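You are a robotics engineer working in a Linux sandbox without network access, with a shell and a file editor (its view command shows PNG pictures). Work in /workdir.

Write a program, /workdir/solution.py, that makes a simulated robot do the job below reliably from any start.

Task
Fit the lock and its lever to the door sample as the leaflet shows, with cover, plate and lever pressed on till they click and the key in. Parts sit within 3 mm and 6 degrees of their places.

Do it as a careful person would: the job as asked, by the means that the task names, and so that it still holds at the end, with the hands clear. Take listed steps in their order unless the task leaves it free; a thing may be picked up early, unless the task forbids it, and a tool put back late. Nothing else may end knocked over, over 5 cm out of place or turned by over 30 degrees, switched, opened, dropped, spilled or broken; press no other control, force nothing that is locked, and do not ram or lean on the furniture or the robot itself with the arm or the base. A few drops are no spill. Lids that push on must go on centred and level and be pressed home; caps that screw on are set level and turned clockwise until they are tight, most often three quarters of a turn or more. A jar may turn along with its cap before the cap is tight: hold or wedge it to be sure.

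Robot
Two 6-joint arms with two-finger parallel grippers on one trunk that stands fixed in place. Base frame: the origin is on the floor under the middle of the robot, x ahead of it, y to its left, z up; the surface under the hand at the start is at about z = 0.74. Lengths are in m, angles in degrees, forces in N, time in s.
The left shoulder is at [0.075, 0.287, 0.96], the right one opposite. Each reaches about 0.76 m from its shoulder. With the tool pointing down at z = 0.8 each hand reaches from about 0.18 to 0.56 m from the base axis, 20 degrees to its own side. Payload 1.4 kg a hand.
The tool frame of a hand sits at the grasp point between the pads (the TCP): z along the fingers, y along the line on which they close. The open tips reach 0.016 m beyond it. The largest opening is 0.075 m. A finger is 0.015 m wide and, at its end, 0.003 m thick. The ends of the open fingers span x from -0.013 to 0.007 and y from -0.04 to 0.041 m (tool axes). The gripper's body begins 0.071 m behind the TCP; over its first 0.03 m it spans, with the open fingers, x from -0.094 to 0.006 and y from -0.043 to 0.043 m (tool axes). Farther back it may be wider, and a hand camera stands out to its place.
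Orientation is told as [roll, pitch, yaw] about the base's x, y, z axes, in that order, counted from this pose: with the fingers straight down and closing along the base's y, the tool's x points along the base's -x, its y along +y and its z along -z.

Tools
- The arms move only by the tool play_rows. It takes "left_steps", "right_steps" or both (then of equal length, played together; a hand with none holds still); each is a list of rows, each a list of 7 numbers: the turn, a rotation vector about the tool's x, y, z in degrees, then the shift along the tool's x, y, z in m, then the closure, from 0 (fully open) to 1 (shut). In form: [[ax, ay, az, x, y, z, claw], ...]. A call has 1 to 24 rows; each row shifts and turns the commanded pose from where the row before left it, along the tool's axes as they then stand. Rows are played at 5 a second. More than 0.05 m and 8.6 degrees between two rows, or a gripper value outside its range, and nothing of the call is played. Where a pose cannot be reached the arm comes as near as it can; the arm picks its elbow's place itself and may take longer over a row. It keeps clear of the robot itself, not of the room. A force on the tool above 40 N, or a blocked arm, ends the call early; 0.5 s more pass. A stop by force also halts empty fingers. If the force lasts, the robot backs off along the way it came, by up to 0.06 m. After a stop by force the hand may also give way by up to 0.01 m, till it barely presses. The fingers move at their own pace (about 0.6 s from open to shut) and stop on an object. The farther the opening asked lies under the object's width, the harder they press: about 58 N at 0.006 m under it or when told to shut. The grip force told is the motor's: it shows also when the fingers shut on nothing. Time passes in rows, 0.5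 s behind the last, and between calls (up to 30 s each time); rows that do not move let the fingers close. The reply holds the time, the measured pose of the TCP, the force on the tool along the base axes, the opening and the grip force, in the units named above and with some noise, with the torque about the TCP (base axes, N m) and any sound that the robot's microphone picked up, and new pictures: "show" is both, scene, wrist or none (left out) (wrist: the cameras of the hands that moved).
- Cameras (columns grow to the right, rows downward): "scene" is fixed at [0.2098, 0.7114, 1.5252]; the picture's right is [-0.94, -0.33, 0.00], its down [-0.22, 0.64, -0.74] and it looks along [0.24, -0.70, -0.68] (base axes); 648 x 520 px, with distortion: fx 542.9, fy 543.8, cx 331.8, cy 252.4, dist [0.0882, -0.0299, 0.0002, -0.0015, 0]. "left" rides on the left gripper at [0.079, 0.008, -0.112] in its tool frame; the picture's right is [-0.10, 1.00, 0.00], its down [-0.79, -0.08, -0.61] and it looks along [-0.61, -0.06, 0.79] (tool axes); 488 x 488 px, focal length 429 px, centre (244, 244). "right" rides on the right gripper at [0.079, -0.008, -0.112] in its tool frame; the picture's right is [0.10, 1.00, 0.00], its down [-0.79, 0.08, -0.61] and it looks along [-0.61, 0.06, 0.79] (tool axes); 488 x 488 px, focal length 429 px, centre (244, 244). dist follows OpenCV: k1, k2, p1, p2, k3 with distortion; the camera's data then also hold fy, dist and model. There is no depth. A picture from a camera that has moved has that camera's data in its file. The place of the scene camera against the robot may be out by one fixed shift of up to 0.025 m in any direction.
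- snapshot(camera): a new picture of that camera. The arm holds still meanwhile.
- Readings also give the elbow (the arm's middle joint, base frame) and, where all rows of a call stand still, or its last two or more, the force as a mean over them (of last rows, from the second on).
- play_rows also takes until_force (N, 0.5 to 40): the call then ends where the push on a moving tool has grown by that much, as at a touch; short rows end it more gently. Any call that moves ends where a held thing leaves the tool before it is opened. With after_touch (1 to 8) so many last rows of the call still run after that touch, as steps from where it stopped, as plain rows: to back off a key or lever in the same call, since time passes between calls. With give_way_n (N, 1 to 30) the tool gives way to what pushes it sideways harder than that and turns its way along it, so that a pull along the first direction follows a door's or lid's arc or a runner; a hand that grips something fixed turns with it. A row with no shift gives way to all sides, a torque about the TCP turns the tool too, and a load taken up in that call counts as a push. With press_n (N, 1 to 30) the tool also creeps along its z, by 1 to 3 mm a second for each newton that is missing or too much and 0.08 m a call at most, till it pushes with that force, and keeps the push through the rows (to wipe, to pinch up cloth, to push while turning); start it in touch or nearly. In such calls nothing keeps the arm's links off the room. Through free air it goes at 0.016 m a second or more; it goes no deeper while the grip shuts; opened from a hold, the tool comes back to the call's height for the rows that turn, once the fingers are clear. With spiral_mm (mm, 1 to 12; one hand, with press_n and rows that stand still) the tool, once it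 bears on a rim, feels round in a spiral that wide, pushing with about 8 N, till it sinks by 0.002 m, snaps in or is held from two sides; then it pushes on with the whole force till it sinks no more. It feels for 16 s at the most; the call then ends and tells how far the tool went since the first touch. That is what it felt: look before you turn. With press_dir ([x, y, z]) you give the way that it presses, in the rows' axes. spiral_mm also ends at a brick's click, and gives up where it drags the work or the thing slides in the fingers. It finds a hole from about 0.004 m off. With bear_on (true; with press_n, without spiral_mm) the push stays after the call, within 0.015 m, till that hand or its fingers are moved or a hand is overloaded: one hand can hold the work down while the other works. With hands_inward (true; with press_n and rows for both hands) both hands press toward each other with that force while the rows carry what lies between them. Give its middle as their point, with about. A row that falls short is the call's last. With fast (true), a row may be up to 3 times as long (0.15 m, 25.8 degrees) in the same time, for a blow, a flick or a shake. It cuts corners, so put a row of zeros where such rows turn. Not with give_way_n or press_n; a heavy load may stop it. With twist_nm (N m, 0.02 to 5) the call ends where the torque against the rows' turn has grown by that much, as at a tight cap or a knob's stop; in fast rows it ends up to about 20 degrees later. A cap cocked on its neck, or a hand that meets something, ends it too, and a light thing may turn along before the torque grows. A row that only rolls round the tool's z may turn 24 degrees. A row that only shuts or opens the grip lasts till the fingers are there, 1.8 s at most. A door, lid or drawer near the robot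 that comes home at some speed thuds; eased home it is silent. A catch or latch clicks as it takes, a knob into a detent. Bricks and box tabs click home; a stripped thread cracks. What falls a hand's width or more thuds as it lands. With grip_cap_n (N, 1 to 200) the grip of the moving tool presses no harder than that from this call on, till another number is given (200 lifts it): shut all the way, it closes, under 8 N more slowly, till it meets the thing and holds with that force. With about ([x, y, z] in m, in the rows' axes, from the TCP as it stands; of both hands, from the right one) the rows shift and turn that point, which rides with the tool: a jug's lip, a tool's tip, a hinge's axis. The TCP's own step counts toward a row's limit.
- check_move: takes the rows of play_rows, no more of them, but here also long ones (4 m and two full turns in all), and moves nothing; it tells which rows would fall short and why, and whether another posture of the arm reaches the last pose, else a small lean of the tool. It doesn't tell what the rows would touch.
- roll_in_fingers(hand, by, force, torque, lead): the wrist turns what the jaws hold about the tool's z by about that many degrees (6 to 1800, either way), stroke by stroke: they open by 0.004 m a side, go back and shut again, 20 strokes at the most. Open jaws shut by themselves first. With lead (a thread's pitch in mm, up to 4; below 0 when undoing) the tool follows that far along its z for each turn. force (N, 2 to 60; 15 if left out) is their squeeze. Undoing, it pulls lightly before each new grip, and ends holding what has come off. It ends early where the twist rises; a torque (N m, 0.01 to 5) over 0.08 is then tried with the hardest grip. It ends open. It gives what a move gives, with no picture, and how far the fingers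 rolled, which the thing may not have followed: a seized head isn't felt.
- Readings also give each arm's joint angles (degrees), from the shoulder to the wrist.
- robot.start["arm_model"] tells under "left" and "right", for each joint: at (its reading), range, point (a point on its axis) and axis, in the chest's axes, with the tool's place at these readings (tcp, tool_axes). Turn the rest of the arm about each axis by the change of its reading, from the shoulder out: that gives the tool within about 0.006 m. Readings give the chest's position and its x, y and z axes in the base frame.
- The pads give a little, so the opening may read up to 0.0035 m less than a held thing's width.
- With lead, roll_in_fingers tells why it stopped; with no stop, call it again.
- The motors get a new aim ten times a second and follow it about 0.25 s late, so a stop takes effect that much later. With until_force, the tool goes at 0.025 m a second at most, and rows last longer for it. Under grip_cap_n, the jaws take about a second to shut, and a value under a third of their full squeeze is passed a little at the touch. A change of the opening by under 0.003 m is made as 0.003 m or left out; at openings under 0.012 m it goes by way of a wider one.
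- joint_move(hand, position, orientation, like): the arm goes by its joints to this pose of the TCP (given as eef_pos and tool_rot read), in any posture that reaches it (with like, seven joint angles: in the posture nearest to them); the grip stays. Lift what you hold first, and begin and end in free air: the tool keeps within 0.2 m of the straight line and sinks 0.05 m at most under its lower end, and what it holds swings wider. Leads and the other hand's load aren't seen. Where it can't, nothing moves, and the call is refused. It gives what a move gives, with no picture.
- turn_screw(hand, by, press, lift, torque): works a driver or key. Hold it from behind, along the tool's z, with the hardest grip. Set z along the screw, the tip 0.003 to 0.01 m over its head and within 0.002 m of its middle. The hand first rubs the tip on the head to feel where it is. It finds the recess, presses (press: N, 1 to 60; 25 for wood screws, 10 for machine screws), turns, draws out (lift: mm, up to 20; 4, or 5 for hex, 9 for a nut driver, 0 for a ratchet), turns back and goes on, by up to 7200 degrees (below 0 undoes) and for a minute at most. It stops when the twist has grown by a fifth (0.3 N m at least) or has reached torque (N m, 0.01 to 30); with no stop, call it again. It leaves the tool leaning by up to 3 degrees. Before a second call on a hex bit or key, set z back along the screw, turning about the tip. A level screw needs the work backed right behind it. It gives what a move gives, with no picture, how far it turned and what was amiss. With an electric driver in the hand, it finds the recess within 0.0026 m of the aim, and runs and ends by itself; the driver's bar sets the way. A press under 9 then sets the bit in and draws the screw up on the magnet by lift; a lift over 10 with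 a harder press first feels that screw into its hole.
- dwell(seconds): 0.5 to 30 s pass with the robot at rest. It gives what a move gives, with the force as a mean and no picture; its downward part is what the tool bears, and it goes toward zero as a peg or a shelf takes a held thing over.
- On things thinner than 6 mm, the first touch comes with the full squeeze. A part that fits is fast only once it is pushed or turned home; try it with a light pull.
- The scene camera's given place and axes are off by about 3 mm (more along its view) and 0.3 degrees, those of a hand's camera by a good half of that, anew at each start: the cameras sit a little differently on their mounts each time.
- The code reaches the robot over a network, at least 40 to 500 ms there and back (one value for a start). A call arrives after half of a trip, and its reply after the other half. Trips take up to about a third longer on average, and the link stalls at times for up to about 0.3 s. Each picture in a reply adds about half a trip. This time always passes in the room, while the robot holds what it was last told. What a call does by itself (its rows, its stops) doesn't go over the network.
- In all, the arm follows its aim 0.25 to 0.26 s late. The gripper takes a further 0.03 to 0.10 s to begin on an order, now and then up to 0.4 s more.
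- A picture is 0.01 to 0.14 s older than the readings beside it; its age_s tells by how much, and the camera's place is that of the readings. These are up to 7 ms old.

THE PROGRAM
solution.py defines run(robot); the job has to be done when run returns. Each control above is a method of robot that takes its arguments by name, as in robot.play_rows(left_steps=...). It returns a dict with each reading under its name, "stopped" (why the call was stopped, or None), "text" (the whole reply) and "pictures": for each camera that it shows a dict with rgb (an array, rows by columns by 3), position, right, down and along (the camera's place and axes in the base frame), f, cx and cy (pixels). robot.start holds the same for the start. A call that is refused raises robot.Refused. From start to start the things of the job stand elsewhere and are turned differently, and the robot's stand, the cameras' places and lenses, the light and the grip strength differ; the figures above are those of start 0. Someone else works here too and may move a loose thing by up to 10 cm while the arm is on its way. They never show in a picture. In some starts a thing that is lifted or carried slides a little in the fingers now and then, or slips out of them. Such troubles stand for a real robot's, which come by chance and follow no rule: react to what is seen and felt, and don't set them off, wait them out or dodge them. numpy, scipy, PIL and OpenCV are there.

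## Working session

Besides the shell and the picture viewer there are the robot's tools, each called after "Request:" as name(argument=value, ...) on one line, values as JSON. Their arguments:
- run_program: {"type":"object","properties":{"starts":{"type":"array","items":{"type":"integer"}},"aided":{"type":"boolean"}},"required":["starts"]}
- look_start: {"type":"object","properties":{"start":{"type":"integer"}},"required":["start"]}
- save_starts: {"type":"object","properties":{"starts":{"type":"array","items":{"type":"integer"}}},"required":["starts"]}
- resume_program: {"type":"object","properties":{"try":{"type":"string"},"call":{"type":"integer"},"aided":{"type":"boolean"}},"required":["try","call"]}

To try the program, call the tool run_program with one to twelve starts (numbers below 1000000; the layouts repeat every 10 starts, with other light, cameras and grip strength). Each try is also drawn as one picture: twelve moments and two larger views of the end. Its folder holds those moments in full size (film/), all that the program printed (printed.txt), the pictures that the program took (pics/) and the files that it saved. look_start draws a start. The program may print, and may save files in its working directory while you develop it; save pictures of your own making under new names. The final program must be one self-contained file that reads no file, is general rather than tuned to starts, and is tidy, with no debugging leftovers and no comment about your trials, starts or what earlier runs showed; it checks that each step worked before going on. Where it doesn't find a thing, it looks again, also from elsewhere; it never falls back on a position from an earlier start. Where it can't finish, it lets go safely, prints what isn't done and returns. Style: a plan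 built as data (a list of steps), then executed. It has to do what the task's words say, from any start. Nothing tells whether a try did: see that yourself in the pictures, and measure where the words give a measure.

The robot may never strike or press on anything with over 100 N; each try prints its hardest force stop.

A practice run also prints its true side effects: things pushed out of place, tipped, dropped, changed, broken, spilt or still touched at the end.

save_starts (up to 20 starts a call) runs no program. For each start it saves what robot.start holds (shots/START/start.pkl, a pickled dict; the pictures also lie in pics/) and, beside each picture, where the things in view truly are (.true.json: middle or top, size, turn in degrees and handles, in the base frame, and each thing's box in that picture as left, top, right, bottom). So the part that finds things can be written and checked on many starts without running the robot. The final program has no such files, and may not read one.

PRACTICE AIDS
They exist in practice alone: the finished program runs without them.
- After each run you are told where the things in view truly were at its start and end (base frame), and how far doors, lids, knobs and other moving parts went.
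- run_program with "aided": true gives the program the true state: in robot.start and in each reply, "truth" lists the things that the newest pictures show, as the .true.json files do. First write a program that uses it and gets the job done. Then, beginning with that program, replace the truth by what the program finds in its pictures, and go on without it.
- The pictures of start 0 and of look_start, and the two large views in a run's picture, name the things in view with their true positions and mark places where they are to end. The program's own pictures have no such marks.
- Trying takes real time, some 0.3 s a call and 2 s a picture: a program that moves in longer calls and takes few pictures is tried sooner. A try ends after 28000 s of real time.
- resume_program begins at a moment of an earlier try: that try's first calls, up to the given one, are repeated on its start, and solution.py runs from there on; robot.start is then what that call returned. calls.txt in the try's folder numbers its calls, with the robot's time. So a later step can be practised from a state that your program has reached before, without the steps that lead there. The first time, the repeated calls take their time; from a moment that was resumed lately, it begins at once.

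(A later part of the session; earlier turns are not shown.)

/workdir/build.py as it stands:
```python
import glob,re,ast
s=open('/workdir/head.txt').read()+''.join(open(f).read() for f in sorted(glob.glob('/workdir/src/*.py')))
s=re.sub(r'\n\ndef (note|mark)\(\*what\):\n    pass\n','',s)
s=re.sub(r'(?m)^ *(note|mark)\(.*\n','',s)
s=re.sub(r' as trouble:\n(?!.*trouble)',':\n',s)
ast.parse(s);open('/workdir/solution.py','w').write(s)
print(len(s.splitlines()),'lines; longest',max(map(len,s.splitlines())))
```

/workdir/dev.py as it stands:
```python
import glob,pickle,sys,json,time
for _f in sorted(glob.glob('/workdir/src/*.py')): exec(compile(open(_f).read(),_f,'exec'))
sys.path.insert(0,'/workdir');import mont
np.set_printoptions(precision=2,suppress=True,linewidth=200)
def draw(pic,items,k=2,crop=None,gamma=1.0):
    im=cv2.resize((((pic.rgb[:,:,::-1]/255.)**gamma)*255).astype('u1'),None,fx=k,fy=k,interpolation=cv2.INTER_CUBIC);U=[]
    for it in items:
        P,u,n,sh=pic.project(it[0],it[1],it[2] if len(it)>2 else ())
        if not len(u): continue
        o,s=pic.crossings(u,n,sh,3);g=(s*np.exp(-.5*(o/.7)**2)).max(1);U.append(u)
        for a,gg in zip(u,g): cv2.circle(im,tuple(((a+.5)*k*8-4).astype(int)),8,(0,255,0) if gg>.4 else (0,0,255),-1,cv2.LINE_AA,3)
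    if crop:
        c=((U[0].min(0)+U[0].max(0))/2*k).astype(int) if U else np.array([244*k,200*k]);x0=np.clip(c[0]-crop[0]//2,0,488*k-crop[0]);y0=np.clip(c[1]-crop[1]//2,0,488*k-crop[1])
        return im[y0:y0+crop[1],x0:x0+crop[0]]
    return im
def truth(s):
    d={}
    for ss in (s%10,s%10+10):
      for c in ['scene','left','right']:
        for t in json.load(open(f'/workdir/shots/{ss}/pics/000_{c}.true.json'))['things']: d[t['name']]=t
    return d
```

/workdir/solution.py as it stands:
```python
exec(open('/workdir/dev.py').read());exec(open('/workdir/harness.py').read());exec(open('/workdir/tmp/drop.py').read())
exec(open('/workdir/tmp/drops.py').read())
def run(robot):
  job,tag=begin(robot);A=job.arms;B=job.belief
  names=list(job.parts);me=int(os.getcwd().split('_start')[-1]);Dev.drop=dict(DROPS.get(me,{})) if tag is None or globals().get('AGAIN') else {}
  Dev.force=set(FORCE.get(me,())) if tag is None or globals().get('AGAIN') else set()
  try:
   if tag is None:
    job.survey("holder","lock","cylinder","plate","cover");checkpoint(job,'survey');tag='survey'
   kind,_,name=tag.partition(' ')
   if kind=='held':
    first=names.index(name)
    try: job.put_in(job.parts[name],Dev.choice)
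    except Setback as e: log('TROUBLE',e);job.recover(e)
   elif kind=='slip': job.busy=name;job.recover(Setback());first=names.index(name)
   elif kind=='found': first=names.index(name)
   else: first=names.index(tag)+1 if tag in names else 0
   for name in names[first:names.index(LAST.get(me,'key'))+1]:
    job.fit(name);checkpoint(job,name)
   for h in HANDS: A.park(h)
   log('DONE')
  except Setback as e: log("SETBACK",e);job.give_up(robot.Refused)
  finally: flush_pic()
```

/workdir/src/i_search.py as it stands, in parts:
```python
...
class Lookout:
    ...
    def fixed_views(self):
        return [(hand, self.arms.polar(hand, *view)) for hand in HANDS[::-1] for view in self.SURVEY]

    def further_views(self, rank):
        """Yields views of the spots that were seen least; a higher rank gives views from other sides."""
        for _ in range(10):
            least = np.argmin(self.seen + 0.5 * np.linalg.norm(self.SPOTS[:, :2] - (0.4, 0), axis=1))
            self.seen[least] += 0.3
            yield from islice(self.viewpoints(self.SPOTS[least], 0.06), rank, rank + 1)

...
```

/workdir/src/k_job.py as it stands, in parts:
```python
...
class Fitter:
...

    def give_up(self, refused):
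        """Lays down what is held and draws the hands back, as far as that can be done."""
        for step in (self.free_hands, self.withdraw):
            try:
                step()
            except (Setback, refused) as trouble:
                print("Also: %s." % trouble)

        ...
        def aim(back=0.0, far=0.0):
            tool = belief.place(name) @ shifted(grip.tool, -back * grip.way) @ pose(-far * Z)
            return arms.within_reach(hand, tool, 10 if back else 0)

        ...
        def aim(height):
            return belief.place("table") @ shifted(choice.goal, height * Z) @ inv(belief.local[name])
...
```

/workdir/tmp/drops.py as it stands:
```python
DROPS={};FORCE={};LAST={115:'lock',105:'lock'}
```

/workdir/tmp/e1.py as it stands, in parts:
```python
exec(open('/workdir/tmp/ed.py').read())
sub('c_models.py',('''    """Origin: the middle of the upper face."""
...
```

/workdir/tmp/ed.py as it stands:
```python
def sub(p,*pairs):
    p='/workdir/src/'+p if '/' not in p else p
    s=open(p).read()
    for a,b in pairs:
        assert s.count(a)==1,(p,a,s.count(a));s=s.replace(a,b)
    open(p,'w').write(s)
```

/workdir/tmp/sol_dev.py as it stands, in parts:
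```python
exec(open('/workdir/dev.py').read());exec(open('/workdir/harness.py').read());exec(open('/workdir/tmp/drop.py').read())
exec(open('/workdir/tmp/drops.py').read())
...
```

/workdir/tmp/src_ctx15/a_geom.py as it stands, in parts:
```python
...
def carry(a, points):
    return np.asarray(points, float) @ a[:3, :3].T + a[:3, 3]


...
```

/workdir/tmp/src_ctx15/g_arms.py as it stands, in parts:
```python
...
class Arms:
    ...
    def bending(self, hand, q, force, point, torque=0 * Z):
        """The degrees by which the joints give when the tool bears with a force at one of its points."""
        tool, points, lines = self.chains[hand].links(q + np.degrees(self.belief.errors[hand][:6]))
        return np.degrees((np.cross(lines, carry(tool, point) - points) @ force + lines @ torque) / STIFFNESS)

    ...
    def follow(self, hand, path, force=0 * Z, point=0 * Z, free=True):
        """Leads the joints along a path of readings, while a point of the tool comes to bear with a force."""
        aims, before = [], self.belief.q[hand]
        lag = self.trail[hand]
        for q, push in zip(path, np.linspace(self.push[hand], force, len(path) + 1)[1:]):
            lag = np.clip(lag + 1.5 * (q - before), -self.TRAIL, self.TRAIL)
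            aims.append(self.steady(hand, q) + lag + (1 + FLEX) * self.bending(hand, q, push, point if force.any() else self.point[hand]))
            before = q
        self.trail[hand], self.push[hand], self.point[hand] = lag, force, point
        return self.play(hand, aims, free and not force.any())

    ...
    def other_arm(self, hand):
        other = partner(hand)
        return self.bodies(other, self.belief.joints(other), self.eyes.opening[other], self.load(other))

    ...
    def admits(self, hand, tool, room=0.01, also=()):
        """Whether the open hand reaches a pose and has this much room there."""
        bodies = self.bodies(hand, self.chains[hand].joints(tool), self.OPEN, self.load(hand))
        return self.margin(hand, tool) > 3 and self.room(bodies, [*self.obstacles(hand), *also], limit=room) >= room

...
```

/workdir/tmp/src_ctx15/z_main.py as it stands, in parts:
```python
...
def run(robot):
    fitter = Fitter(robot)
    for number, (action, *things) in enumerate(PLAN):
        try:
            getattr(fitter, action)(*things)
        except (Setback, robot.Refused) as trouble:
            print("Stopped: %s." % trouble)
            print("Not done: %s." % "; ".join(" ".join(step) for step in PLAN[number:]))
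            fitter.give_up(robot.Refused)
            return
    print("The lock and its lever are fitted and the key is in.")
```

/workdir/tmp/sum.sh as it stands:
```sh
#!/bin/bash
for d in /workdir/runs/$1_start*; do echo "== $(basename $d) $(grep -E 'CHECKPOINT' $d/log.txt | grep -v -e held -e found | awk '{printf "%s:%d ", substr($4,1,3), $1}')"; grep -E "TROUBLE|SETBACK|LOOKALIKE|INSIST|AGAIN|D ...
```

Request:
resume_program(try="059_start105", call=44)

```text
start 105: the program ran to its end; ended at 400 s after 121 calls; force stops 0; side effects: none; picture: runs/073_start105/film.png
truly, at the start (base frame, m): mortise lock middle [0.653, 0.222, 0.771], turned -105.0 degrees; lock cylinder middle [0.393, -0.405, 0.774], turned 8.0 degrees; square spindle middle [0.496, -0.378, 0.791], turned -69.0 degrees; handle rose middle [0.567, -0.366, 0.769], turned -69.0 degrees; door key middle [0.545, -0.504, 0.772], turned -69.0 degrees; rose cover middle [0.465, 0.17, 0.745], turned -71.0 degrees; keyhole plate middle [0.365, 0.09, 0.744], turned -72.0 degrees; door lever middle [0.654, -0.461, 0.798], turned -69.0 degrees; fittings holder middle [0.561, -0.433, 0.768], turned -69.0 degrees
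truly, at the end (base frame, m): mortise lock middle [0.51, -0.055, 0.786], turned -90.0 degrees; lock cylinder middle [0.393, -0.405, 0.774], turned 8.0 degrees; square spindle middle [0.496, -0.378, 0.791], turned -69.0 degrees; handle rose middle [0.567, -0.366, 0.769], turned -69.0 degrees; door key middle [0.545, -0.504, 0.772], turned -69.0 degrees; keyhole plate middle [0.365, 0.09, 0.744], turned -72.0 degrees; door lever middle [0.654, -0.461, 0.798], turned -69.0 degrees; drain grate middle [0.431, 0.485, 0.76], turned -90.0 degrees; grate rest middle [0.431, 0.485, 0.749], turned -90.0 degrees; dip tube middle [0.535, 0.482, 0.761], turned -90.0 degrees; drain frame middle [0.435, 0.615, 0.76], turned -90.0 degrees; fittings holder middle [0.561, -0.433, 0.768], turned -69.0 degrees; trap cup middle [0.542, 0.565, 0.772], turned -90.0 degrees
```

```bash
cd /workdir; bash tmp/sum.sh 072 14 130; bash tmp/sum.sh 073 14 130
```

```text
== 072_start115 loc:277 
139.2 TROUBLE the lock could not be fitted from where it lay
197.2 HUNT lock [479.1 -91.8 74. ] [-0.1 0. 10. ] merit 326 q 0.66 clear 3 afloat 0.0 proof 1.0 table
288.3 DONE
== 073_start105 loc:389 
 0.0 RAKE lock left -9.148066840389603 [-140. 0. 0.] [ 5.6 0. -8.3]
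151.6 TROUBLE the lock could not be fitted from where it lay
176.0 HUNT lock [602.6 235.5 22.5] [-3.7 -0. -9.3] merit 232 q 0.74 clear 3 afloat -0.9 proof 1.0 None
270.9 INSIST 11.078713770179196 [0, np.float64(-0.00705986275154797)]
270.9 TROUBLE the right hand cannot reach where it is needed
320.1 HUNT lock [481.8 -90. 74.2] [-0.1 0. 10. ] merit 324 q 0.71 clear 3 afloat -0.5 proof 1.0 None
400.2 DONE
```

```bash
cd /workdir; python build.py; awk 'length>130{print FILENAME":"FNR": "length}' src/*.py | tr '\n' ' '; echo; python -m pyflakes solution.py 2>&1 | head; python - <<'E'
import re,ast
s=open('/workdir/solution.py').read()
for n in ast.walk(ast.parse(s)):
    if isinstance(n,(ast.FunctionDef,ast.ClassDef)) and len(re.findall(r'\b'+n.name+r'\b',s))<2: print('unused',n.name)
for a in set(re.findall(r'self\.(\w+)',s)):
    if len(re.findall(r'\b'+a+r'\b',s))<2: print('attr',a)
E
awk 'length>130{print FILENAME":"FNR": "$0}' src/*.py | grep -v "note("
```

```text
2894 lines; longest 138
src/g_arms.py:172: 138 src/h_search_fallen.py:223: 137 src/i_search.py:121: 131 src/i_search.py:203: 251 src/j_plan.py:29: 132 src/j_plan.py:32: 136 src/k_job.py:194: 134 
python3.13: No module named pyflakes
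unused __repr__
src/g_arms.py:172:             aims.append(self.steady(hand, q) + lag + (1 + FLEX) * self.bending(hand, q, push, point if force.any() else self.point[hand]))
src/h_search_fallen.py:223:             near = [other for other in found if np.linalg.norm(carry(other, self.shape.middle) - carry(place, self.shape.middle)) < 0.03]
src/i_search.py:121:         for views in (self.fixed_views(), self.further_views(0), self.further_views(1), self.fixed_views(), self.further_views(2)):
src/j_plan.py:29:         return [name for name in ("cylinder", "plate", "cover") if name in self.eyes.shapes and self.belief.parent[name] == "table"]
src/j_plan.py:32:         return [name for name in ("door", "cylinder", "rose", "cover", "plate") if name == "door" or self.belief.parent[name] == "door"]
src/k_job.py:194:         far = [view for view in ((0.04, 0.06), (0.05, 0.035), (0.065, 0)) if arms.admits(hand, aim(*view), also=arms.other_arm(hand))]
```

```bash
cd /workdir; cat src/a_geom.py src/b_shape.py
```

```text
from contextlib import suppress
from copy import copy
from functools import lru_cache
from itertools import combinations, islice, product

import numpy as np
import cv2
from scipy.spatial import ConvexHull
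from scipy.spatial.transform import Rotation

MM = 0.001
X, Y, Z = np.eye(3)


# ---------------------------------------------------------------- poses

def unit(v):
    v = np.asarray(v, float)
    return v / np.linalg.norm(v, axis=-1, keepdims=True)


def rot(vector):
    """The rotation matrix of a rotation vector in radians."""
    return cv2.Rodrigues(np.asarray(vector, float))[0]


def turn(axis, degrees):
    return rot(np.asarray(axis, float) * np.radians(degrees))


def rotvec(matrix):
    return Rotation.from_matrix(matrix[:3, :3]).as_rotvec()


def pose(place=(0, 0, 0), axes=None):
    result = np.eye(4)
    result[:3, 3] = place
    if axes is not None:
        result[:3, :3] = axes
    return result


def flat(x, y, z, yaw):
    return pose((x, y, z), turn(Z, yaw))


def lying_on(down):
    """The least turn that brings a direction to point down."""
    return Rotation.align_vectors([-Z], [down])[0]


def inv(a):
    return pose(-a[:3, :3].T @ a[:3, 3], a[:3, :3].T)


def carry(a, points):
    return np.asarray(points, float) @ a[:3, :3].T + a[:3, 3]


def nudge(six):
    """The pose of a small shift (first three) and turn (last three)."""
    return pose(six[:3], rot(six[3:6]))


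def six_of(a):
    return np.r_[a[:3, 3], rotvec(a)]


def yaw_of(a):
    return np.degrees(np.arctan2(a[1, 0] - a[0, 1], a[0, 0] + a[1, 1]))


def tilt_of(a):
    return np.degrees(np.arccos(np.clip(a[2, 2], -1, 1)))


def wrap(degrees, period=360.0):
    return (degrees + period / 2) % period - period / 2


def shifted(a, by):
    return pose(a[:3, 3] + by, a[:3, :3])


def about(point, axes):
    """The pose that turns round a point given in millimetres."""
    return pose((np.eye(3) - axes) @ point * MM, axes)


def apart(a, b):
    """The distance and the angle in degrees between two poses."""
    return np.linalg.norm(a[:3, 3] - b[:3, 3]), np.degrees(np.linalg.norm(rotvec(inv(a) @ b)))


# ---------------------------------------------------------------- shapes

def spaced(points, count):
    """So many of the points, chosen far from each other."""
    chosen, room = [], np.linalg.norm(points - points.mean(0), axis=1) + 1
    for _ in range(count):
        chosen.append(points[room.argmax()])
        room = np.minimum(room, np.linalg.norm(points - chosen[-1], axis=1))
    return np.array(chosen)


class Shape:
    """A rigid thing as sampled edges, round tubes and convex solids. It is built in millimetres.

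    An edge sample holds its place, its direction, the normals of the two faces that meet there,
    a shade (1 where the inner side of a hole's rim is to be the darker one) and its rounding.
    """

    def __init__(self):
        self.edges = np.zeros((0, 14))
        self.rounding, self.hollow = 0.0, False
        self.tubes = np.zeros((0, 7))
        self.solids = []
        self.cloud = np.zeros((0, 3))

    def samples(self, places, directions, first, second, shade=0):
        count = len(places)
        columns = [np.broadcast_to(v, (count, 3)) for v in (np.asarray(places) * MM, directions, first, second)]
        self.edges = np.vstack([self.edges, np.hstack(columns + [np.tile((shade, self.rounding * MM), (count, 1))])])

    def line(self, a, b, first, second=None, step=3.0, shade=0):
        a, b = np.array(a, float), np.array(b, float)
        count = max(2, int(np.linalg.norm(b - a) / step + 0.37))
        share = (np.arange(count) + 0.75) / (count + 0.5)
        self.samples(a + share[:, None] * (b - a), unit(b - a), first, first if second is None else second, shade)

    def arc(self, centre, radius, face, wall=False, span=(0, 360), step=2.0, shade=0):
        """A circle in a face that looks along x or z."""
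        count = max(10, int(np.radians(span[1] - span[0]) * radius / step + 0.37))
        angles = np.radians(span[0] + (np.arange(count)[:, None] + 0.5) / count * (span[1] - span[0]))
        out = np.cos(angles) * np.cross(Y, np.abs(face)) + np.sin(angles) * Y
        self.samples(centre + radius * out, np.cross(face, out), face, out if wall else face, shade)

    def rim(self, points, face, step=3.0, shade=0, closed=True):
        """The rim of a hole or mark in a face, counter-clockwise as seen from outside."""
        for a, b in list(zip(points, points[1:] + points[:1]))[:None if closed else -1]:
            self.line(a, b, face, step=step, shade=shade)

    def square(self, centre, half, face=Z):
        """The rim of a square hole in a face that looks along z."""
        corners = [np.add(centre, (half * x, half * y, 0)) for x, y in ((-1, -1), (1, -1), (1, 1), (-1, 1))]
        self.rim(corners[::int(face[2])], face, 2, shade=1)

    def keyhole(self, centre, radius, half_width, length, face=Z):
        """The rim of a cylinder's profile: a round end at the centre and a blade toward -y."""
        half = np.arcsin(half_width / radius)
        root = -radius * np.cos(half)
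        self.arc(centre, radius, face, span=(np.degrees(half) - 90, 270 - np.degrees(half)), step=1.5, shade=1)
        outline = [(-half_width, root, 0), (-half_width, -length, 0), (half_width, -length, 0), (half_width, root, 0)]
        self.rim([np.add(centre, p) for p in outline[::int(face[2])]], face, 1.5, shade=1, closed=False)

    def solid(self, points):
        points = np.array(points, float) * MM
        hull = ConvexHull(points)
        self.solids.append(hull.equations[np.unique(hull.equations.round(6), axis=0, return_index=True)[1]])
        ends = points[hull.simplices], points[np.roll(hull.simplices, 1, axis=1)]
        cloud = np.linspace(*ends, 2 + int(np.ptp(points, axis=0).max() / 0.005)).reshape(-1, 3)
        cells = np.unique(np.round(cloud / 0.006).astype(int) @ (1, 1000, 1000000), return_index=True)[1]
        self.cloud = np.vstack([self.cloud, points, cloud[cells]])
        self.low, self.high = self.cloud.min(0), self.cloud.max(0)
        self.middle, self.radius = (self.low + self.high) / 2, np.linalg.norm(self.high - self.low) / 2

    def block(self, low, high):
        self.solid([(x, y, z) for x in (low[0], high[0]) for y in (low[1], high[1]) for z in (low[2], high[2])])

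    def box(self, low, high, step=3.0, without=()):
        """A box with its edges, but for those that border on the faces named, as '-z'."""
        ends = np.array([low, high], float)
        for k in range(3):
            i, j = (k + 1) % 3, (k + 2) % 3
            for u in (0, 1):
                for v in (0, 1):
                    if "-+"[u] + "xyz"[i] in without or "-+"[v] + "xyz"[j] in without:
                        continue
                    a, b = ends.copy()
                    a[i] = b[i] = ends[u, i]
                    a[j] = b[j] = ends[v, j]
                    self.line(a, b, np.eye(3)[i] * (2 * u - 1), np.eye(3)[j] * (2 * v - 1), step)
        self.block(low, high)

    def prism(self, corners, length, step):
        """An open run of corners, counter-clockwise round the vector `length`, drawn out along it."""
        corners, axis = np.array(corners, float), unit(length)
        normals = list(unit(np.cross(np.diff(corners, axis=0), axis)))
        for a, b, normal in zip(corners, corners[1:], normals):
            self.line(a, b, -axis, normal, 1.5)
            self.line(a + length, b + length, axis, normal, 1.5)
        for corner, first, second in zip(corners, normals[:1] + normals, normals + normals[-1:]):
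            self.line(corner, corner + length, first, second, step)
        self.solid(np.vstack([corners, corners + length]))

    def rod(self, a, b, radius, step=2.0, outline=True):
        a, b = np.array(a, float), np.array(b, float)
        axis = unit(b - a)
        u = unit(np.cross(axis, Y if abs(axis[1]) < 0.9 else X))
        angles = np.arange(20)[:, None] * np.pi / 10
        ring = radius * (np.cos(angles) * u + np.sin(angles) * np.cross(axis, u))
        self.solid(np.vstack([a + ring, b + ring]))
        if outline:
            self.outline(a, b, radius, step)

    def outline(self, a, b, radius, step):
        count = max(3, int(np.linalg.norm(b - a) / step + 0.37))
        share = (np.arange(count)[:, None] + 0.75) / (count + 0.5)
        self.tube(a + share * (b - a), np.tile(unit(b - a), (count, 1)), radius)

    def tube(self, middles, axes, radius):
        self.tubes = np.vstack([self.tubes, np.c_[middles * MM, axes, np.full(len(middles), radius * MM)]])

    def disc(self, radius, height, rounding=0.0, step=2.5):
        """A disc that hangs below the origin, with a rounded upper edge."""
        self.rounding = rounding
        self.arc((0, 0, 0), radius, Z, wall=True, step=step)
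        self.rounding = 0.0
        self.arc((0, 0, -height), radius, -Z, wall=True, step=step)
        self.rod((0, 0, -height), (0, 0, -rounding), radius)

    def cup(self, radius, height, wall):
        """A disc that is open below."""
        self.disc(radius, height, 1.0)
        self.arc((0, 0, -height), radius - wall, -Z, step=2.5)
        self.hollow = True

    def core(self, count):
        """So many points a little way in from the shape's outlines."""
        places, _, first, second = self.edges[:, :12].reshape(-1, 4, 3).transpose(1, 0, 2)
        points = np.vstack([(places - 0.002 * (first + second))[(first * second).sum(1) < 0.9], self.tubes[:, :3]])
        return spaced(points, count)

    def unshaded(self):
        """A copy whose holes may look light or dark."""
        other = copy(self)
        other.edges = self.edges * (np.arange(14) != 12)
        return other

    def seen_from(self, eye):
        """Places, directions and shades of the edges and outlines that face the eye; fewer where they run toward it."""
        places, directions, first, second = self.edges[:, :12].reshape(-1, 4, 3).transpose(1, 0, 2)
        sight = unit(eye - places)
        a, b = (sight * first).sum(1)[:, None], (sight * second).sum(1)[:, None]
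        normals = np.where(a * b < 0, np.abs(b) * first + np.abs(a) * second, first + 0.35 * second)
        sharp = (first * second).sum(1, keepdims=True) > 0.5
        places = places + np.where(sharp, 0, self.edges[:, 13:] * (unit(normals) - first - second))
        parts = [np.c_[places, directions, self.edges[:, 12]][np.maximum(a, b)[:, 0] > 0.03]]
        middles, axes, radii = np.split(self.tubes, (3, 6), axis=1)
        across = np.cross(np.cross(axes, eye - middles), axes)
        ratio = np.minimum(radii / np.linalg.norm(across, axis=1, keepdims=True), 1)
        for side in (-1, 1):
            out = ratio * unit(across) + side * np.sqrt(1 - ratio ** 2) * np.cross(axes, unit(across))
            parts.append(np.c_[middles + radii * out, axes, 0 * radii][ratio[:, 0] < 0.9])
        found = np.vstack(parts)
        sideways = np.linalg.norm(np.cross(found[:, 3:6], unit(eye - found[:, :3])), axis=1)
        return found[np.arange(len(found)) * 0.618 % 1 < 2.5 * sideways]

    def hides(self, points, eye, grow=-0.15 * MM):
        """Which of the points lie behind or in this shape, as seen from the eye."""
        hidden = np.zeros(len(points), bool)
        for planes in self.solids:
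            at_point = points @ planes[:, :3].T + planes[:, 3] - grow
            at_eye = planes[:, :3] @ eye + planes[:, 3] - grow
            with np.errstate(divide="ignore", invalid="ignore"):
                share = at_point / (at_point - at_eye)
            enters = np.where((at_point > 0) & (at_eye <= 0), share, 0).max(1)
            leaves = np.where((at_point <= 0) & (at_eye > 0), share, 1).min(1)
            hidden |= ~((at_point > 0) & (at_eye > 0)).any(1) & (enters < leaves)
        return hidden

    def distances(self, points):
        return np.min([(points @ planes[:, :3].T + planes[:, 3]).max(1) for planes in self.solids], 0)

    def distance(self, points, limit):
        """How far the nearest of the points is from this shape, or the limit if that is less."""
        near = points[((points > self.low - limit) & (points < self.high + limit)).all(1)]
        return min(limit, self.distances(near).min()) if len(near) else limit


def gap(first, first_place, second, second_place, limit=0.03):
    """The room between two shapes, up to a limit; below 0 where they overlap."""
    between = inv(first_place) @ second_place
    if np.linalg.norm(carry(between, second.middle) - first.middle) > first.radius + second.radius + limit:
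        return limit
    room = first.distance(carry(between, second.cloud), limit)
    return min(room, second.distance(carry(inv(between), first.cloud), limit))
```

```bash
cd /workdir; cat src/d_vision.py; sed -n 1,27p src/c_models.py
```

```text
# ---------------------------------------------------------------- pictures

class Picture:
    """A hand camera's picture with its edge strengths and the shapes that block part of it."""

    def __init__(self, data):
        self.rgb = data["rgb"]
        self.focal = data["f"]
        self.centre = np.array([data["cx"], data["cy"]]) - 0.5
        self.size = np.array(self.rgb.shape[1::-1])
        self.blockers = []
        self.smooth = cv2.GaussianBlur(self.rgb.astype(np.float32), (0, 0), 0.7)
        self.level = cv2.GaussianBlur(self.smooth.mean(2), (0, 0), 4) + 25
        dx, dy = (cv2.Sobel(self.smooth, -1, *k, scale=1 / 8) / self.level[..., None] for k in ((1, 0), (0, 1)))
        self.slopes = dx, dy
        self.faint = max(0.012, 1.6 * np.median(np.sqrt((dx * dx + dy * dy).sum(2))[:170]))
        self.fields = {}
        red, green, blue = np.log(cv2.GaussianBlur(self.smooth, (0, 0), 1) + 8).transpose(2, 0, 1)
        warmth, yellow = red - blue, 1.5 * green - 0.5 * red - blue
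        cool = np.clip(np.median(warmth[:170]), 0.27, 0.48) - warmth
        yellow -= np.clip(np.median(yellow[:170]), 0.1, 0.22)
        dark = np.median(green[:170]) - green
        dull = np.maximum(cool / 0.33, np.minimum((dark - 0.15) / 0.4, (cool + 0.17) / 0.12))
        black = np.minimum((dark - 0.25) / 0.35, cool / 0.2)
        self.tints = np.clip(np.dstack([cool / 0.33, (yellow - 0.1) / 0.15, (red - green - 0.6) / 0.3, dull, black]), 0, 1)
        brass = ((yellow > 0.15) & (self.level > 55)).astype(np.uint8)
        self.paints = {"grey": (cool > 0.12) & (self.level > 70), "any": np.ones(cool.shape, bool),
                       "brass": cv2.dilate(brass, np.ones((5, 5), np.uint8)) > 0}

    def at(self, values, pixels):
        """The values under these pixels, with 0 outside the picture."""
        whole = np.clip(pixels + 0.5, 0, self.size - 1).astype(np.int32)
        return values[whole[..., 1], whole[..., 0]] * (np.abs(whole - pixels).max(-1) < 1)

    def pixels(self, points):
        return self.centre + self.focal * points[..., :2] / np.maximum(points[..., 2:], 0.01)

    def field(self, blur):
        """Per pixel: the edges' doubled direction and the way in which it gets brighter, both bounded."""
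        if blur not in self.fields:
            dx, dy = self.slopes
            power = (dx * dx + dy * dy).sum(2) + (2 * self.faint) ** 2
            rise = 1 / np.sqrt(3 * (power + (4 * self.faint) ** 2))
            planes = [(dx * dx - dy * dy).sum(2) / power, 2 * (dx * dy).sum(2) / power,
                      dx.sum(2) * rise, dy.sum(2) * rise]
            self.fields[blur] = cv2.GaussianBlur(np.dstack(planes).astype(np.float32), (0, 0), blur)
        return self.fields[blur]

    def unblocked(self, points, blockers=()):
        """Which points, given in the camera's frame, are in the picture and not behind something."""
        pixels = self.pixels(points)
        free = (points[:, 2] > 0.03) & (pixels > 3).all(1) & (pixels < self.size - 4).all(1)
        for shape, place, grow in [*self.blockers, *blockers]:
            back = inv(place)
            free[free] = ~shape.hides(carry(back, points[free]), back[:3, 3], grow)
        return free

    def open_pixels(self, blockers=()):
        """Which pixels look past the fingers and these shapes."""
        rows, columns = np.mgrid[0:self.size[1]:4, 0:self.size[0]:4] + 2.0
        rays = np.c_[(np.c_[columns.ravel(), rows.ravel()] - self.centre) / self.focal, np.ones(rows.size)]
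        return self.unblocked(2 * rays, blockers).reshape(rows.shape).repeat(4, 0).repeat(4, 1)

    def project(self, shape, place, blockers=(), clip=True):
        """Points, pixels, edge normals and shades of a shape that stands at `place` in the camera's frame."""
        eye = inv(place)[:3, 3]
        edges = shape.seen_from(eye)
        if not shape.hollow:
            edges = edges[~shape.hides(edges[:, :3], eye)]
        if clip:
            edges = edges[self.unblocked(carry(place, edges[:, :3]), blockers)]
        pixels = self.pixels(carry(place, edges[:, :3]))
        along = unit(self.pixels(carry(place, edges[:, :3] + 1e-4 * edges[:, 3:6])) - pixels + 1e-12)
        return edges[:, :3], pixels, np.c_[along[:, 1], -along[:, 0]], edges[:, 6]

    def crossings(self, pixels, normals, shades, reach, most=5):
        """Offsets and strengths of the strongest edges that lie across each normal, within reach."""
        steps = np.arange(-reach - 1, reach + 1.01, 0.5)
        along = np.c_[-normals[:, 1], normals[:, 0]]
        profile = 0
        for k in (-1.5, 0, 1.5):
            grid = ((pixels + k * along)[:, None] + steps[None, :, None] * normals[:, None]).astype(np.float32)
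            profile = profile + cv2.remap(self.smooth, grid, None, cv2.INTER_CUBIC, borderMode=cv2.BORDER_REPLICATE)
        level = self.level[pixels[:, 1].astype(int), pixels[:, 0].astype(int)]
        slope = (profile[:, 2:] - profile[:, :-2]) / (3 * level[:, None, None])
        size = np.linalg.norm(slope, axis=2)
        before, here, after = size[:, :-2], size[:, 1:-1], size[:, 2:]
        peak = (here > after) & (here >= before) & ~((shades[:, None] > 0) & (slope[:, 1:-1].sum(2) > 0))
        offsets = steps[2:-2] + 0.25 * (before - after) / np.minimum(before - 2 * here + after, -1e-9)
        order = np.argsort(-here * peak, axis=1)[:, :most]
        here, peak, offsets = (np.take_along_axis(v, order, 1) for v in (here, peak, offsets))
        strength = peak * here ** 2 / (here ** 2 + (1.5 * self.faint) ** 2) * (0.75 + 0.25 * here / (here + 0.1))
        return np.where(peak, offsets, 0), strength


class Fit:
    """Where a shape stands in a camera's frame, how well its edges agree, and what they tell."""

    def __init__(self, place, matches=(), shades=(), information=np.zeros((6, 6)), pull=np.zeros(6), depth_error=0 * Z):
        self.place, self.count = place, len(matches)
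        self.quality = np.mean(matches) if self.count else 0.0
        self.merit = self.count * (self.quality - 0.35)
        holes = np.compress(shades, matches)
        self.holes = holes.mean() if len(holes) >= 10 else None
        noise = spread(0.12, 0.06) + np.pad(np.outer(depth_error, depth_error), (0, 3))
        temper = np.linalg.inv(np.eye(6) + information @ noise)
        self.information, self.pull = temper @ information, temper @ pull

    def good(self, quality=0.42, count=30):
        return self.quality >= quality and self.count >= count

    def __repr__(self):
        return "%.2f/%d" % (self.quality, self.count) + ("" if self.holes is None else "/%.2f" % self.holes)


def pixel_slopes(picture, place, points, normals):
    """How far each edge point moves along its normal as the shape shifts and turns in its own frame."""
    seen = carry(place, points)
    pull = picture.focal / seen[:, 2:] * np.c_[normals, -(normals * seen[:, :2]).sum(1) / seen[:, 2]]
    pull = pull @ place[:3, :3]
    return np.c_[pull, np.cross(points, pull)]


def refine(picture, shape, start, expected, stiffness, blockers=(), reach=6.0):
    """Draws a shape onto the picture's edges, first loosely, then tightly, held by a prior pose."""
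    place = start
    for reach, widths in ((reach, np.geomspace(reach / 2, 1.0, 6)), (3.0, (1.0, 0.8, 0.6, 0.5, 0.5))):
        points, pixels, normals, shades = picture.project(shape, place, blockers)
        if len(points) < 8:
            return Fit(place)
        offsets, strength = picture.crossings(pixels, normals, shades, reach)
        for width in widths:
            misses = offsets - ((picture.pixels(carry(place, points)) - pixels) * normals).sum(1)[:, None]
            likely = strength * np.exp(-0.5 * (misses / width) ** 2)
            share = likely / (likely.sum(1, keepdims=True) + 0.12)
            slopes = pixel_slopes(picture, place, points, normals)
            scale = 1 / (2.0 * width) ** 2
            information = scale * (slopes.T * share.sum(1)) @ slopes
            pull = scale * slopes.T @ (share * misses).sum(1) - stiffness @ six_of(inv(expected) @ place)
            place = place @ nudge(np.linalg.solve(information + stiffness, pull))
    matches = (strength * np.exp(-0.5 * (misses / 0.7) ** 2)).max(1)
    depth_error = (points.mean(0) - inv(place)[:3, 3]) * 0.3 / np.linalg.norm(pixels.std(0))
    return Fit(place, matches, shades, information, stiffness @ six_of(inv(expected) @ place), depth_error)


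def spread(shift_mm, turn_degrees):
    """The covariance of a pose with these standard deviations along and about its axes."""
    return np.diag(np.r_[np.broadcast_to(shift_mm, 3) * MM, np.radians(np.broadcast_to(turn_degrees, 3))] ** 2)


def agreement(picture, blur, pixels, normals, shades, free):
    """The mean agreement of edge samples with the picture, for many placings at once."""
    columns, rows = (np.clip(pixels[..., k] + 0.5, 0, picture.size[k] - 1).astype(np.int32) for k in (0, 1))
    nx, ny = normals[..., 0], normals[..., 1]
    weights = np.stack([nx * nx - ny * ny, 2 * nx * ny, -1.5 * nx * shades, -1.5 * ny * shades], -1)
    values = np.einsum("...k,...k->...", picture.field(blur)[rows, columns], weights.astype(np.float32))
    visible = picture.at(free, pixels)
    return (values * visible).sum(-1) / np.maximum(visible.sum(-1), 0.7 * len(shades))


def likely_moves(sights, covariance):
    """The small moves of a shape, drawn from a covariance, that bring its edges best onto those of the pictures.

    Each sight holds a picture, the shape's place in that camera's frame and what `project` gives for it.
    """
    random, root, draws = np.random.default_rng(0), np.linalg.cholesky(covariance), np.zeros((1, 6))
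    for size, blur in ((1.2, 3.0), (0.5, 2.0), (0.25, 1.2), (0.12, 1.2)):
        draws = np.repeat(draws, 900 // len(draws), 0)
        draws = draws + size * random.normal(size=draws.shape)
        moves, score = draws @ root.T, -0.001 * (draws ** 2).sum(1)
        turns = Rotation.from_rotvec(moves[:, 3:]).as_matrix().transpose(0, 2, 1)
        for picture, place, (points, _, normals, shades) in sights:
            keep = slice(None, None, max(1, len(points) * len(sights) // 110))
            pixels = picture.pixels(carry(place, points[keep] @ turns + moves[:, None, :3]))
            score += agreement(picture, blur, pixels, normals[keep], shades[keep], picture.paints["any"]) / len(sights)
        draws = draws[np.argsort(-score)[:15]]
    return [nudge(root @ draw) for draw in draws]


def fit_near(picture, shape, expected, covariance, blockers=(), tries=4):
    """The best fit of a shape near an expected pose. Starts are drawn from the pose's covariance."""
    stiffness = np.linalg.inv(covariance)
    points, _, normals, _ = edges = picture.project(shape, expected, blockers)
    if len(points) < 8:
        return Fit(expected)
    slopes = pixel_slopes(picture, expected, points, normals)
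    reach = np.sqrt(np.mean(np.einsum("ij,jk,ik->i", slopes, covariance, slopes)))
    starts = [expected]
    if reach > 1.5:
        starts += [expected @ move for move in likely_moves([(picture, expected, edges)], covariance)[:tries - 1]]
    fits = [refine(picture, shape, start, expected, stiffness, blockers, np.clip(2 * reach, 3, 7) if k == 0 else 4.0)
            for k, start in enumerate(starts)]

    def merit(fit):
        off = six_of(inv(expected) @ fit.place)
        return fit.quality * min(1, fit.count / (0.8 * len(points))) - 0.002 * off @ stiffness @ off
    return max(fits, key=merit)


def sweep(picture, camera, kind, area, most=4):
    """Likely poses on the table of a kind of thing, anywhere in the area (x0, x1, y0, y1)."""
    free, back = picture.open_pixels(), inv(camera)
    tile = 20 * kind.step
    grid = np.stack(np.meshgrid(*[(np.arange(20) - 9.5) * kind.step] * 2, [0.0]), -1).reshape(-1, 3)
    found = []
    for x in np.arange(area[0] + tile / 2, area[1] + tile / 2, tile):
        for y in np.arange(area[2] + tile / 2, area[3] + tile / 2, tile):
            probes = carry(back, grid[:, None] + carry(kind.resting, kind.probes) + (x, y, 0))
            fitting = picture.at(picture.paints[kind.paint] & free, picture.pixels(probes)).mean(1) >= 0.7
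            if not fitting.any():
                continue
            offsets = grid[fitting]
            blur = float(np.clip(np.round(kind.step * picture.focal / probes[..., 2].mean() * 1.2) / 2, 1, 4))
            for yaw in kind.yaws:
                place = flat(x, y, 0, yaw) @ kind.resting
                points, _, normals, shades = picture.project(kind.shape, back @ place, clip=False)
                keep = slice(None, None, max(1, len(points) // 70))
                seen = carry(back @ place, points[keep])[None] + (offsets @ back[:3, :3].T)[:, None]
                score = agreement(picture, blur, picture.pixels(seen), normals[keep], shades[keep], free)
                found.append((score.max() * np.sqrt(blur), shifted(place, offsets[score.argmax()])))
    found.sort(key=lambda entry: -entry[0])
    best = []
    for _, place in found[:60]:
        if len(best) < most and all(np.dot(apart(place, other), (100, 0.05)) > 1.2 for other in best):
            best.append(place)
    return best


# ---------------------------------------------------------------- the things of the job
# All share the axes of the door sample: x into the door from its edge, y from the keyhole
# toward the spindle, z up.

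def door_shape():
    """Origin: the middle of the spindle hole in the upper face."""
    s = Shape()
    s.rounding = 0.8
    s.box((-55.05, -170, -39.8), (95, 110, -0.1), step=6)
    s.arc((0, 0, 0), 7.55, Z, shade=1, step=1.5)
    for x in (-19, 19):
        s.arc((x, 0, 0), 3.4, Z, shade=1, step=1.5)
    s.keyhole((0, -72, 0), 8.9, 5.5, 25.05)
    s.rim([(-55, 88.3, -30.3), (-55, -148.2, -30.3), (-55, -148.2, -9.6), (-55, 88.3, -9.6)], -X, 6)
    return s


def stand_shape():
    """The blocks and the base plate under the door sample, in the door's frame."""
    s = Shape()
    s.block((-60, -192, -66), (99, 133, -58))
    s.block((-55, -169, -58), (94, 110, -40))
    return s
```

```bash
cd /workdir; python - <<'E'
exec(open('tmp/ed.py').read())
sub('src/g_arms.py',
('''        lag = self.trail[hand]
        for q, push''','''        lag, bearing = self.trail[hand], point if force.any() else self.point[hand]
        for q, push'''),
('self.bending(hand, q, push, point if force.any() else self.point[hand]))','self.bending(hand, q, push, bearing))'))
sub('src/h_search_fallen.py',
('''            near = [other for other in found if np.linalg.norm(carry(other, self.shape.middle) - carry(place, self.shape.middle)) < 0.03]
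''','''            near = [other for other in found if np.linalg.norm((other - place) @ np.r_[self.shape.middle, 1]) < 0.03]
'''))
sub('src/i_search.py',
('''        for views in (self.fixed_views(), self.further_views(0), self.further_views(1), self.fixed_views(), self.further_views(2)):
''','''        fixed = self.fixed_views()
        for views in (fixed, self.further_views(0), self.further_views(1), fixed, self.further_views(2)):
'''))
sub('src/j_plan.py',
('''        return [name for name in ("cylinder", "plate", "cover") if name in self.eyes.shapes and self.belief.parent[name] == "table"]
''','''        return [name for name in ("cylinder", "plate", "cover")
                if name in self.eyes.shapes and self.belief.parent[name] == "table"]
'''),
('''        return [name for name in ("door", "cylinder", "rose", "cover", "plate") if name == "door" or self.belief.parent[name] == "door"]
''','''        return ["door"] + [name for name in ("cylinder", "rose", "cover", "plate") if self.belief.parent[name] == "door"]
'''))
sub('src/k_job.py',
('''        far = [view for view in ((0.04, 0.06), (0.05, 0.035), (0.065, 0)) if arms.admits(hand, aim(*view), also=arms.other_arm(hand))]
''','''        far = [view for view in ((0.04, 0.06), (0.05, 0.035), (0.065, 0))
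               if arms.admits(hand, aim(*view), also=arms.other_arm(hand))]
'''),
('''    def give_up(self, refused):''','''    def give_up(self):'''),
('''            except (Setback, refused) as trouble:
                print("Also''','''            except Exception as trouble:
                print("Also'''))
sub('src/z_main.py',('except (Setback, robot.Refused) as trouble','except Exception as trouble'),('give_up(robot.Refused)','give_up()'))
sub('src/d_vision.py',('''
    def __repr__(self):
        return "%.2f/%d" % (self.quality, self.count) + ("" if self.holes is None else "/%.2f" % self.holes)
''',''))
sub('tmp/sol_dev.py',('give_up(robot.Refused)','give_up()'))
open('harness.py','a').write('''Fit.__repr__=lambda self:"%.2f/%d" % (self.quality, self.count) + ("" if self.holes is None else "/%.2f" % self.holes)
''')
E
python build.py; python -c "import solution"; cp solution.py tmp/built2.py; echo "DROPS={};FORCE={};LAST={}" > tmp/drops.py; cp tmp/sol_dev.py solution.py
```

```text
2894 lines; longest 130
```

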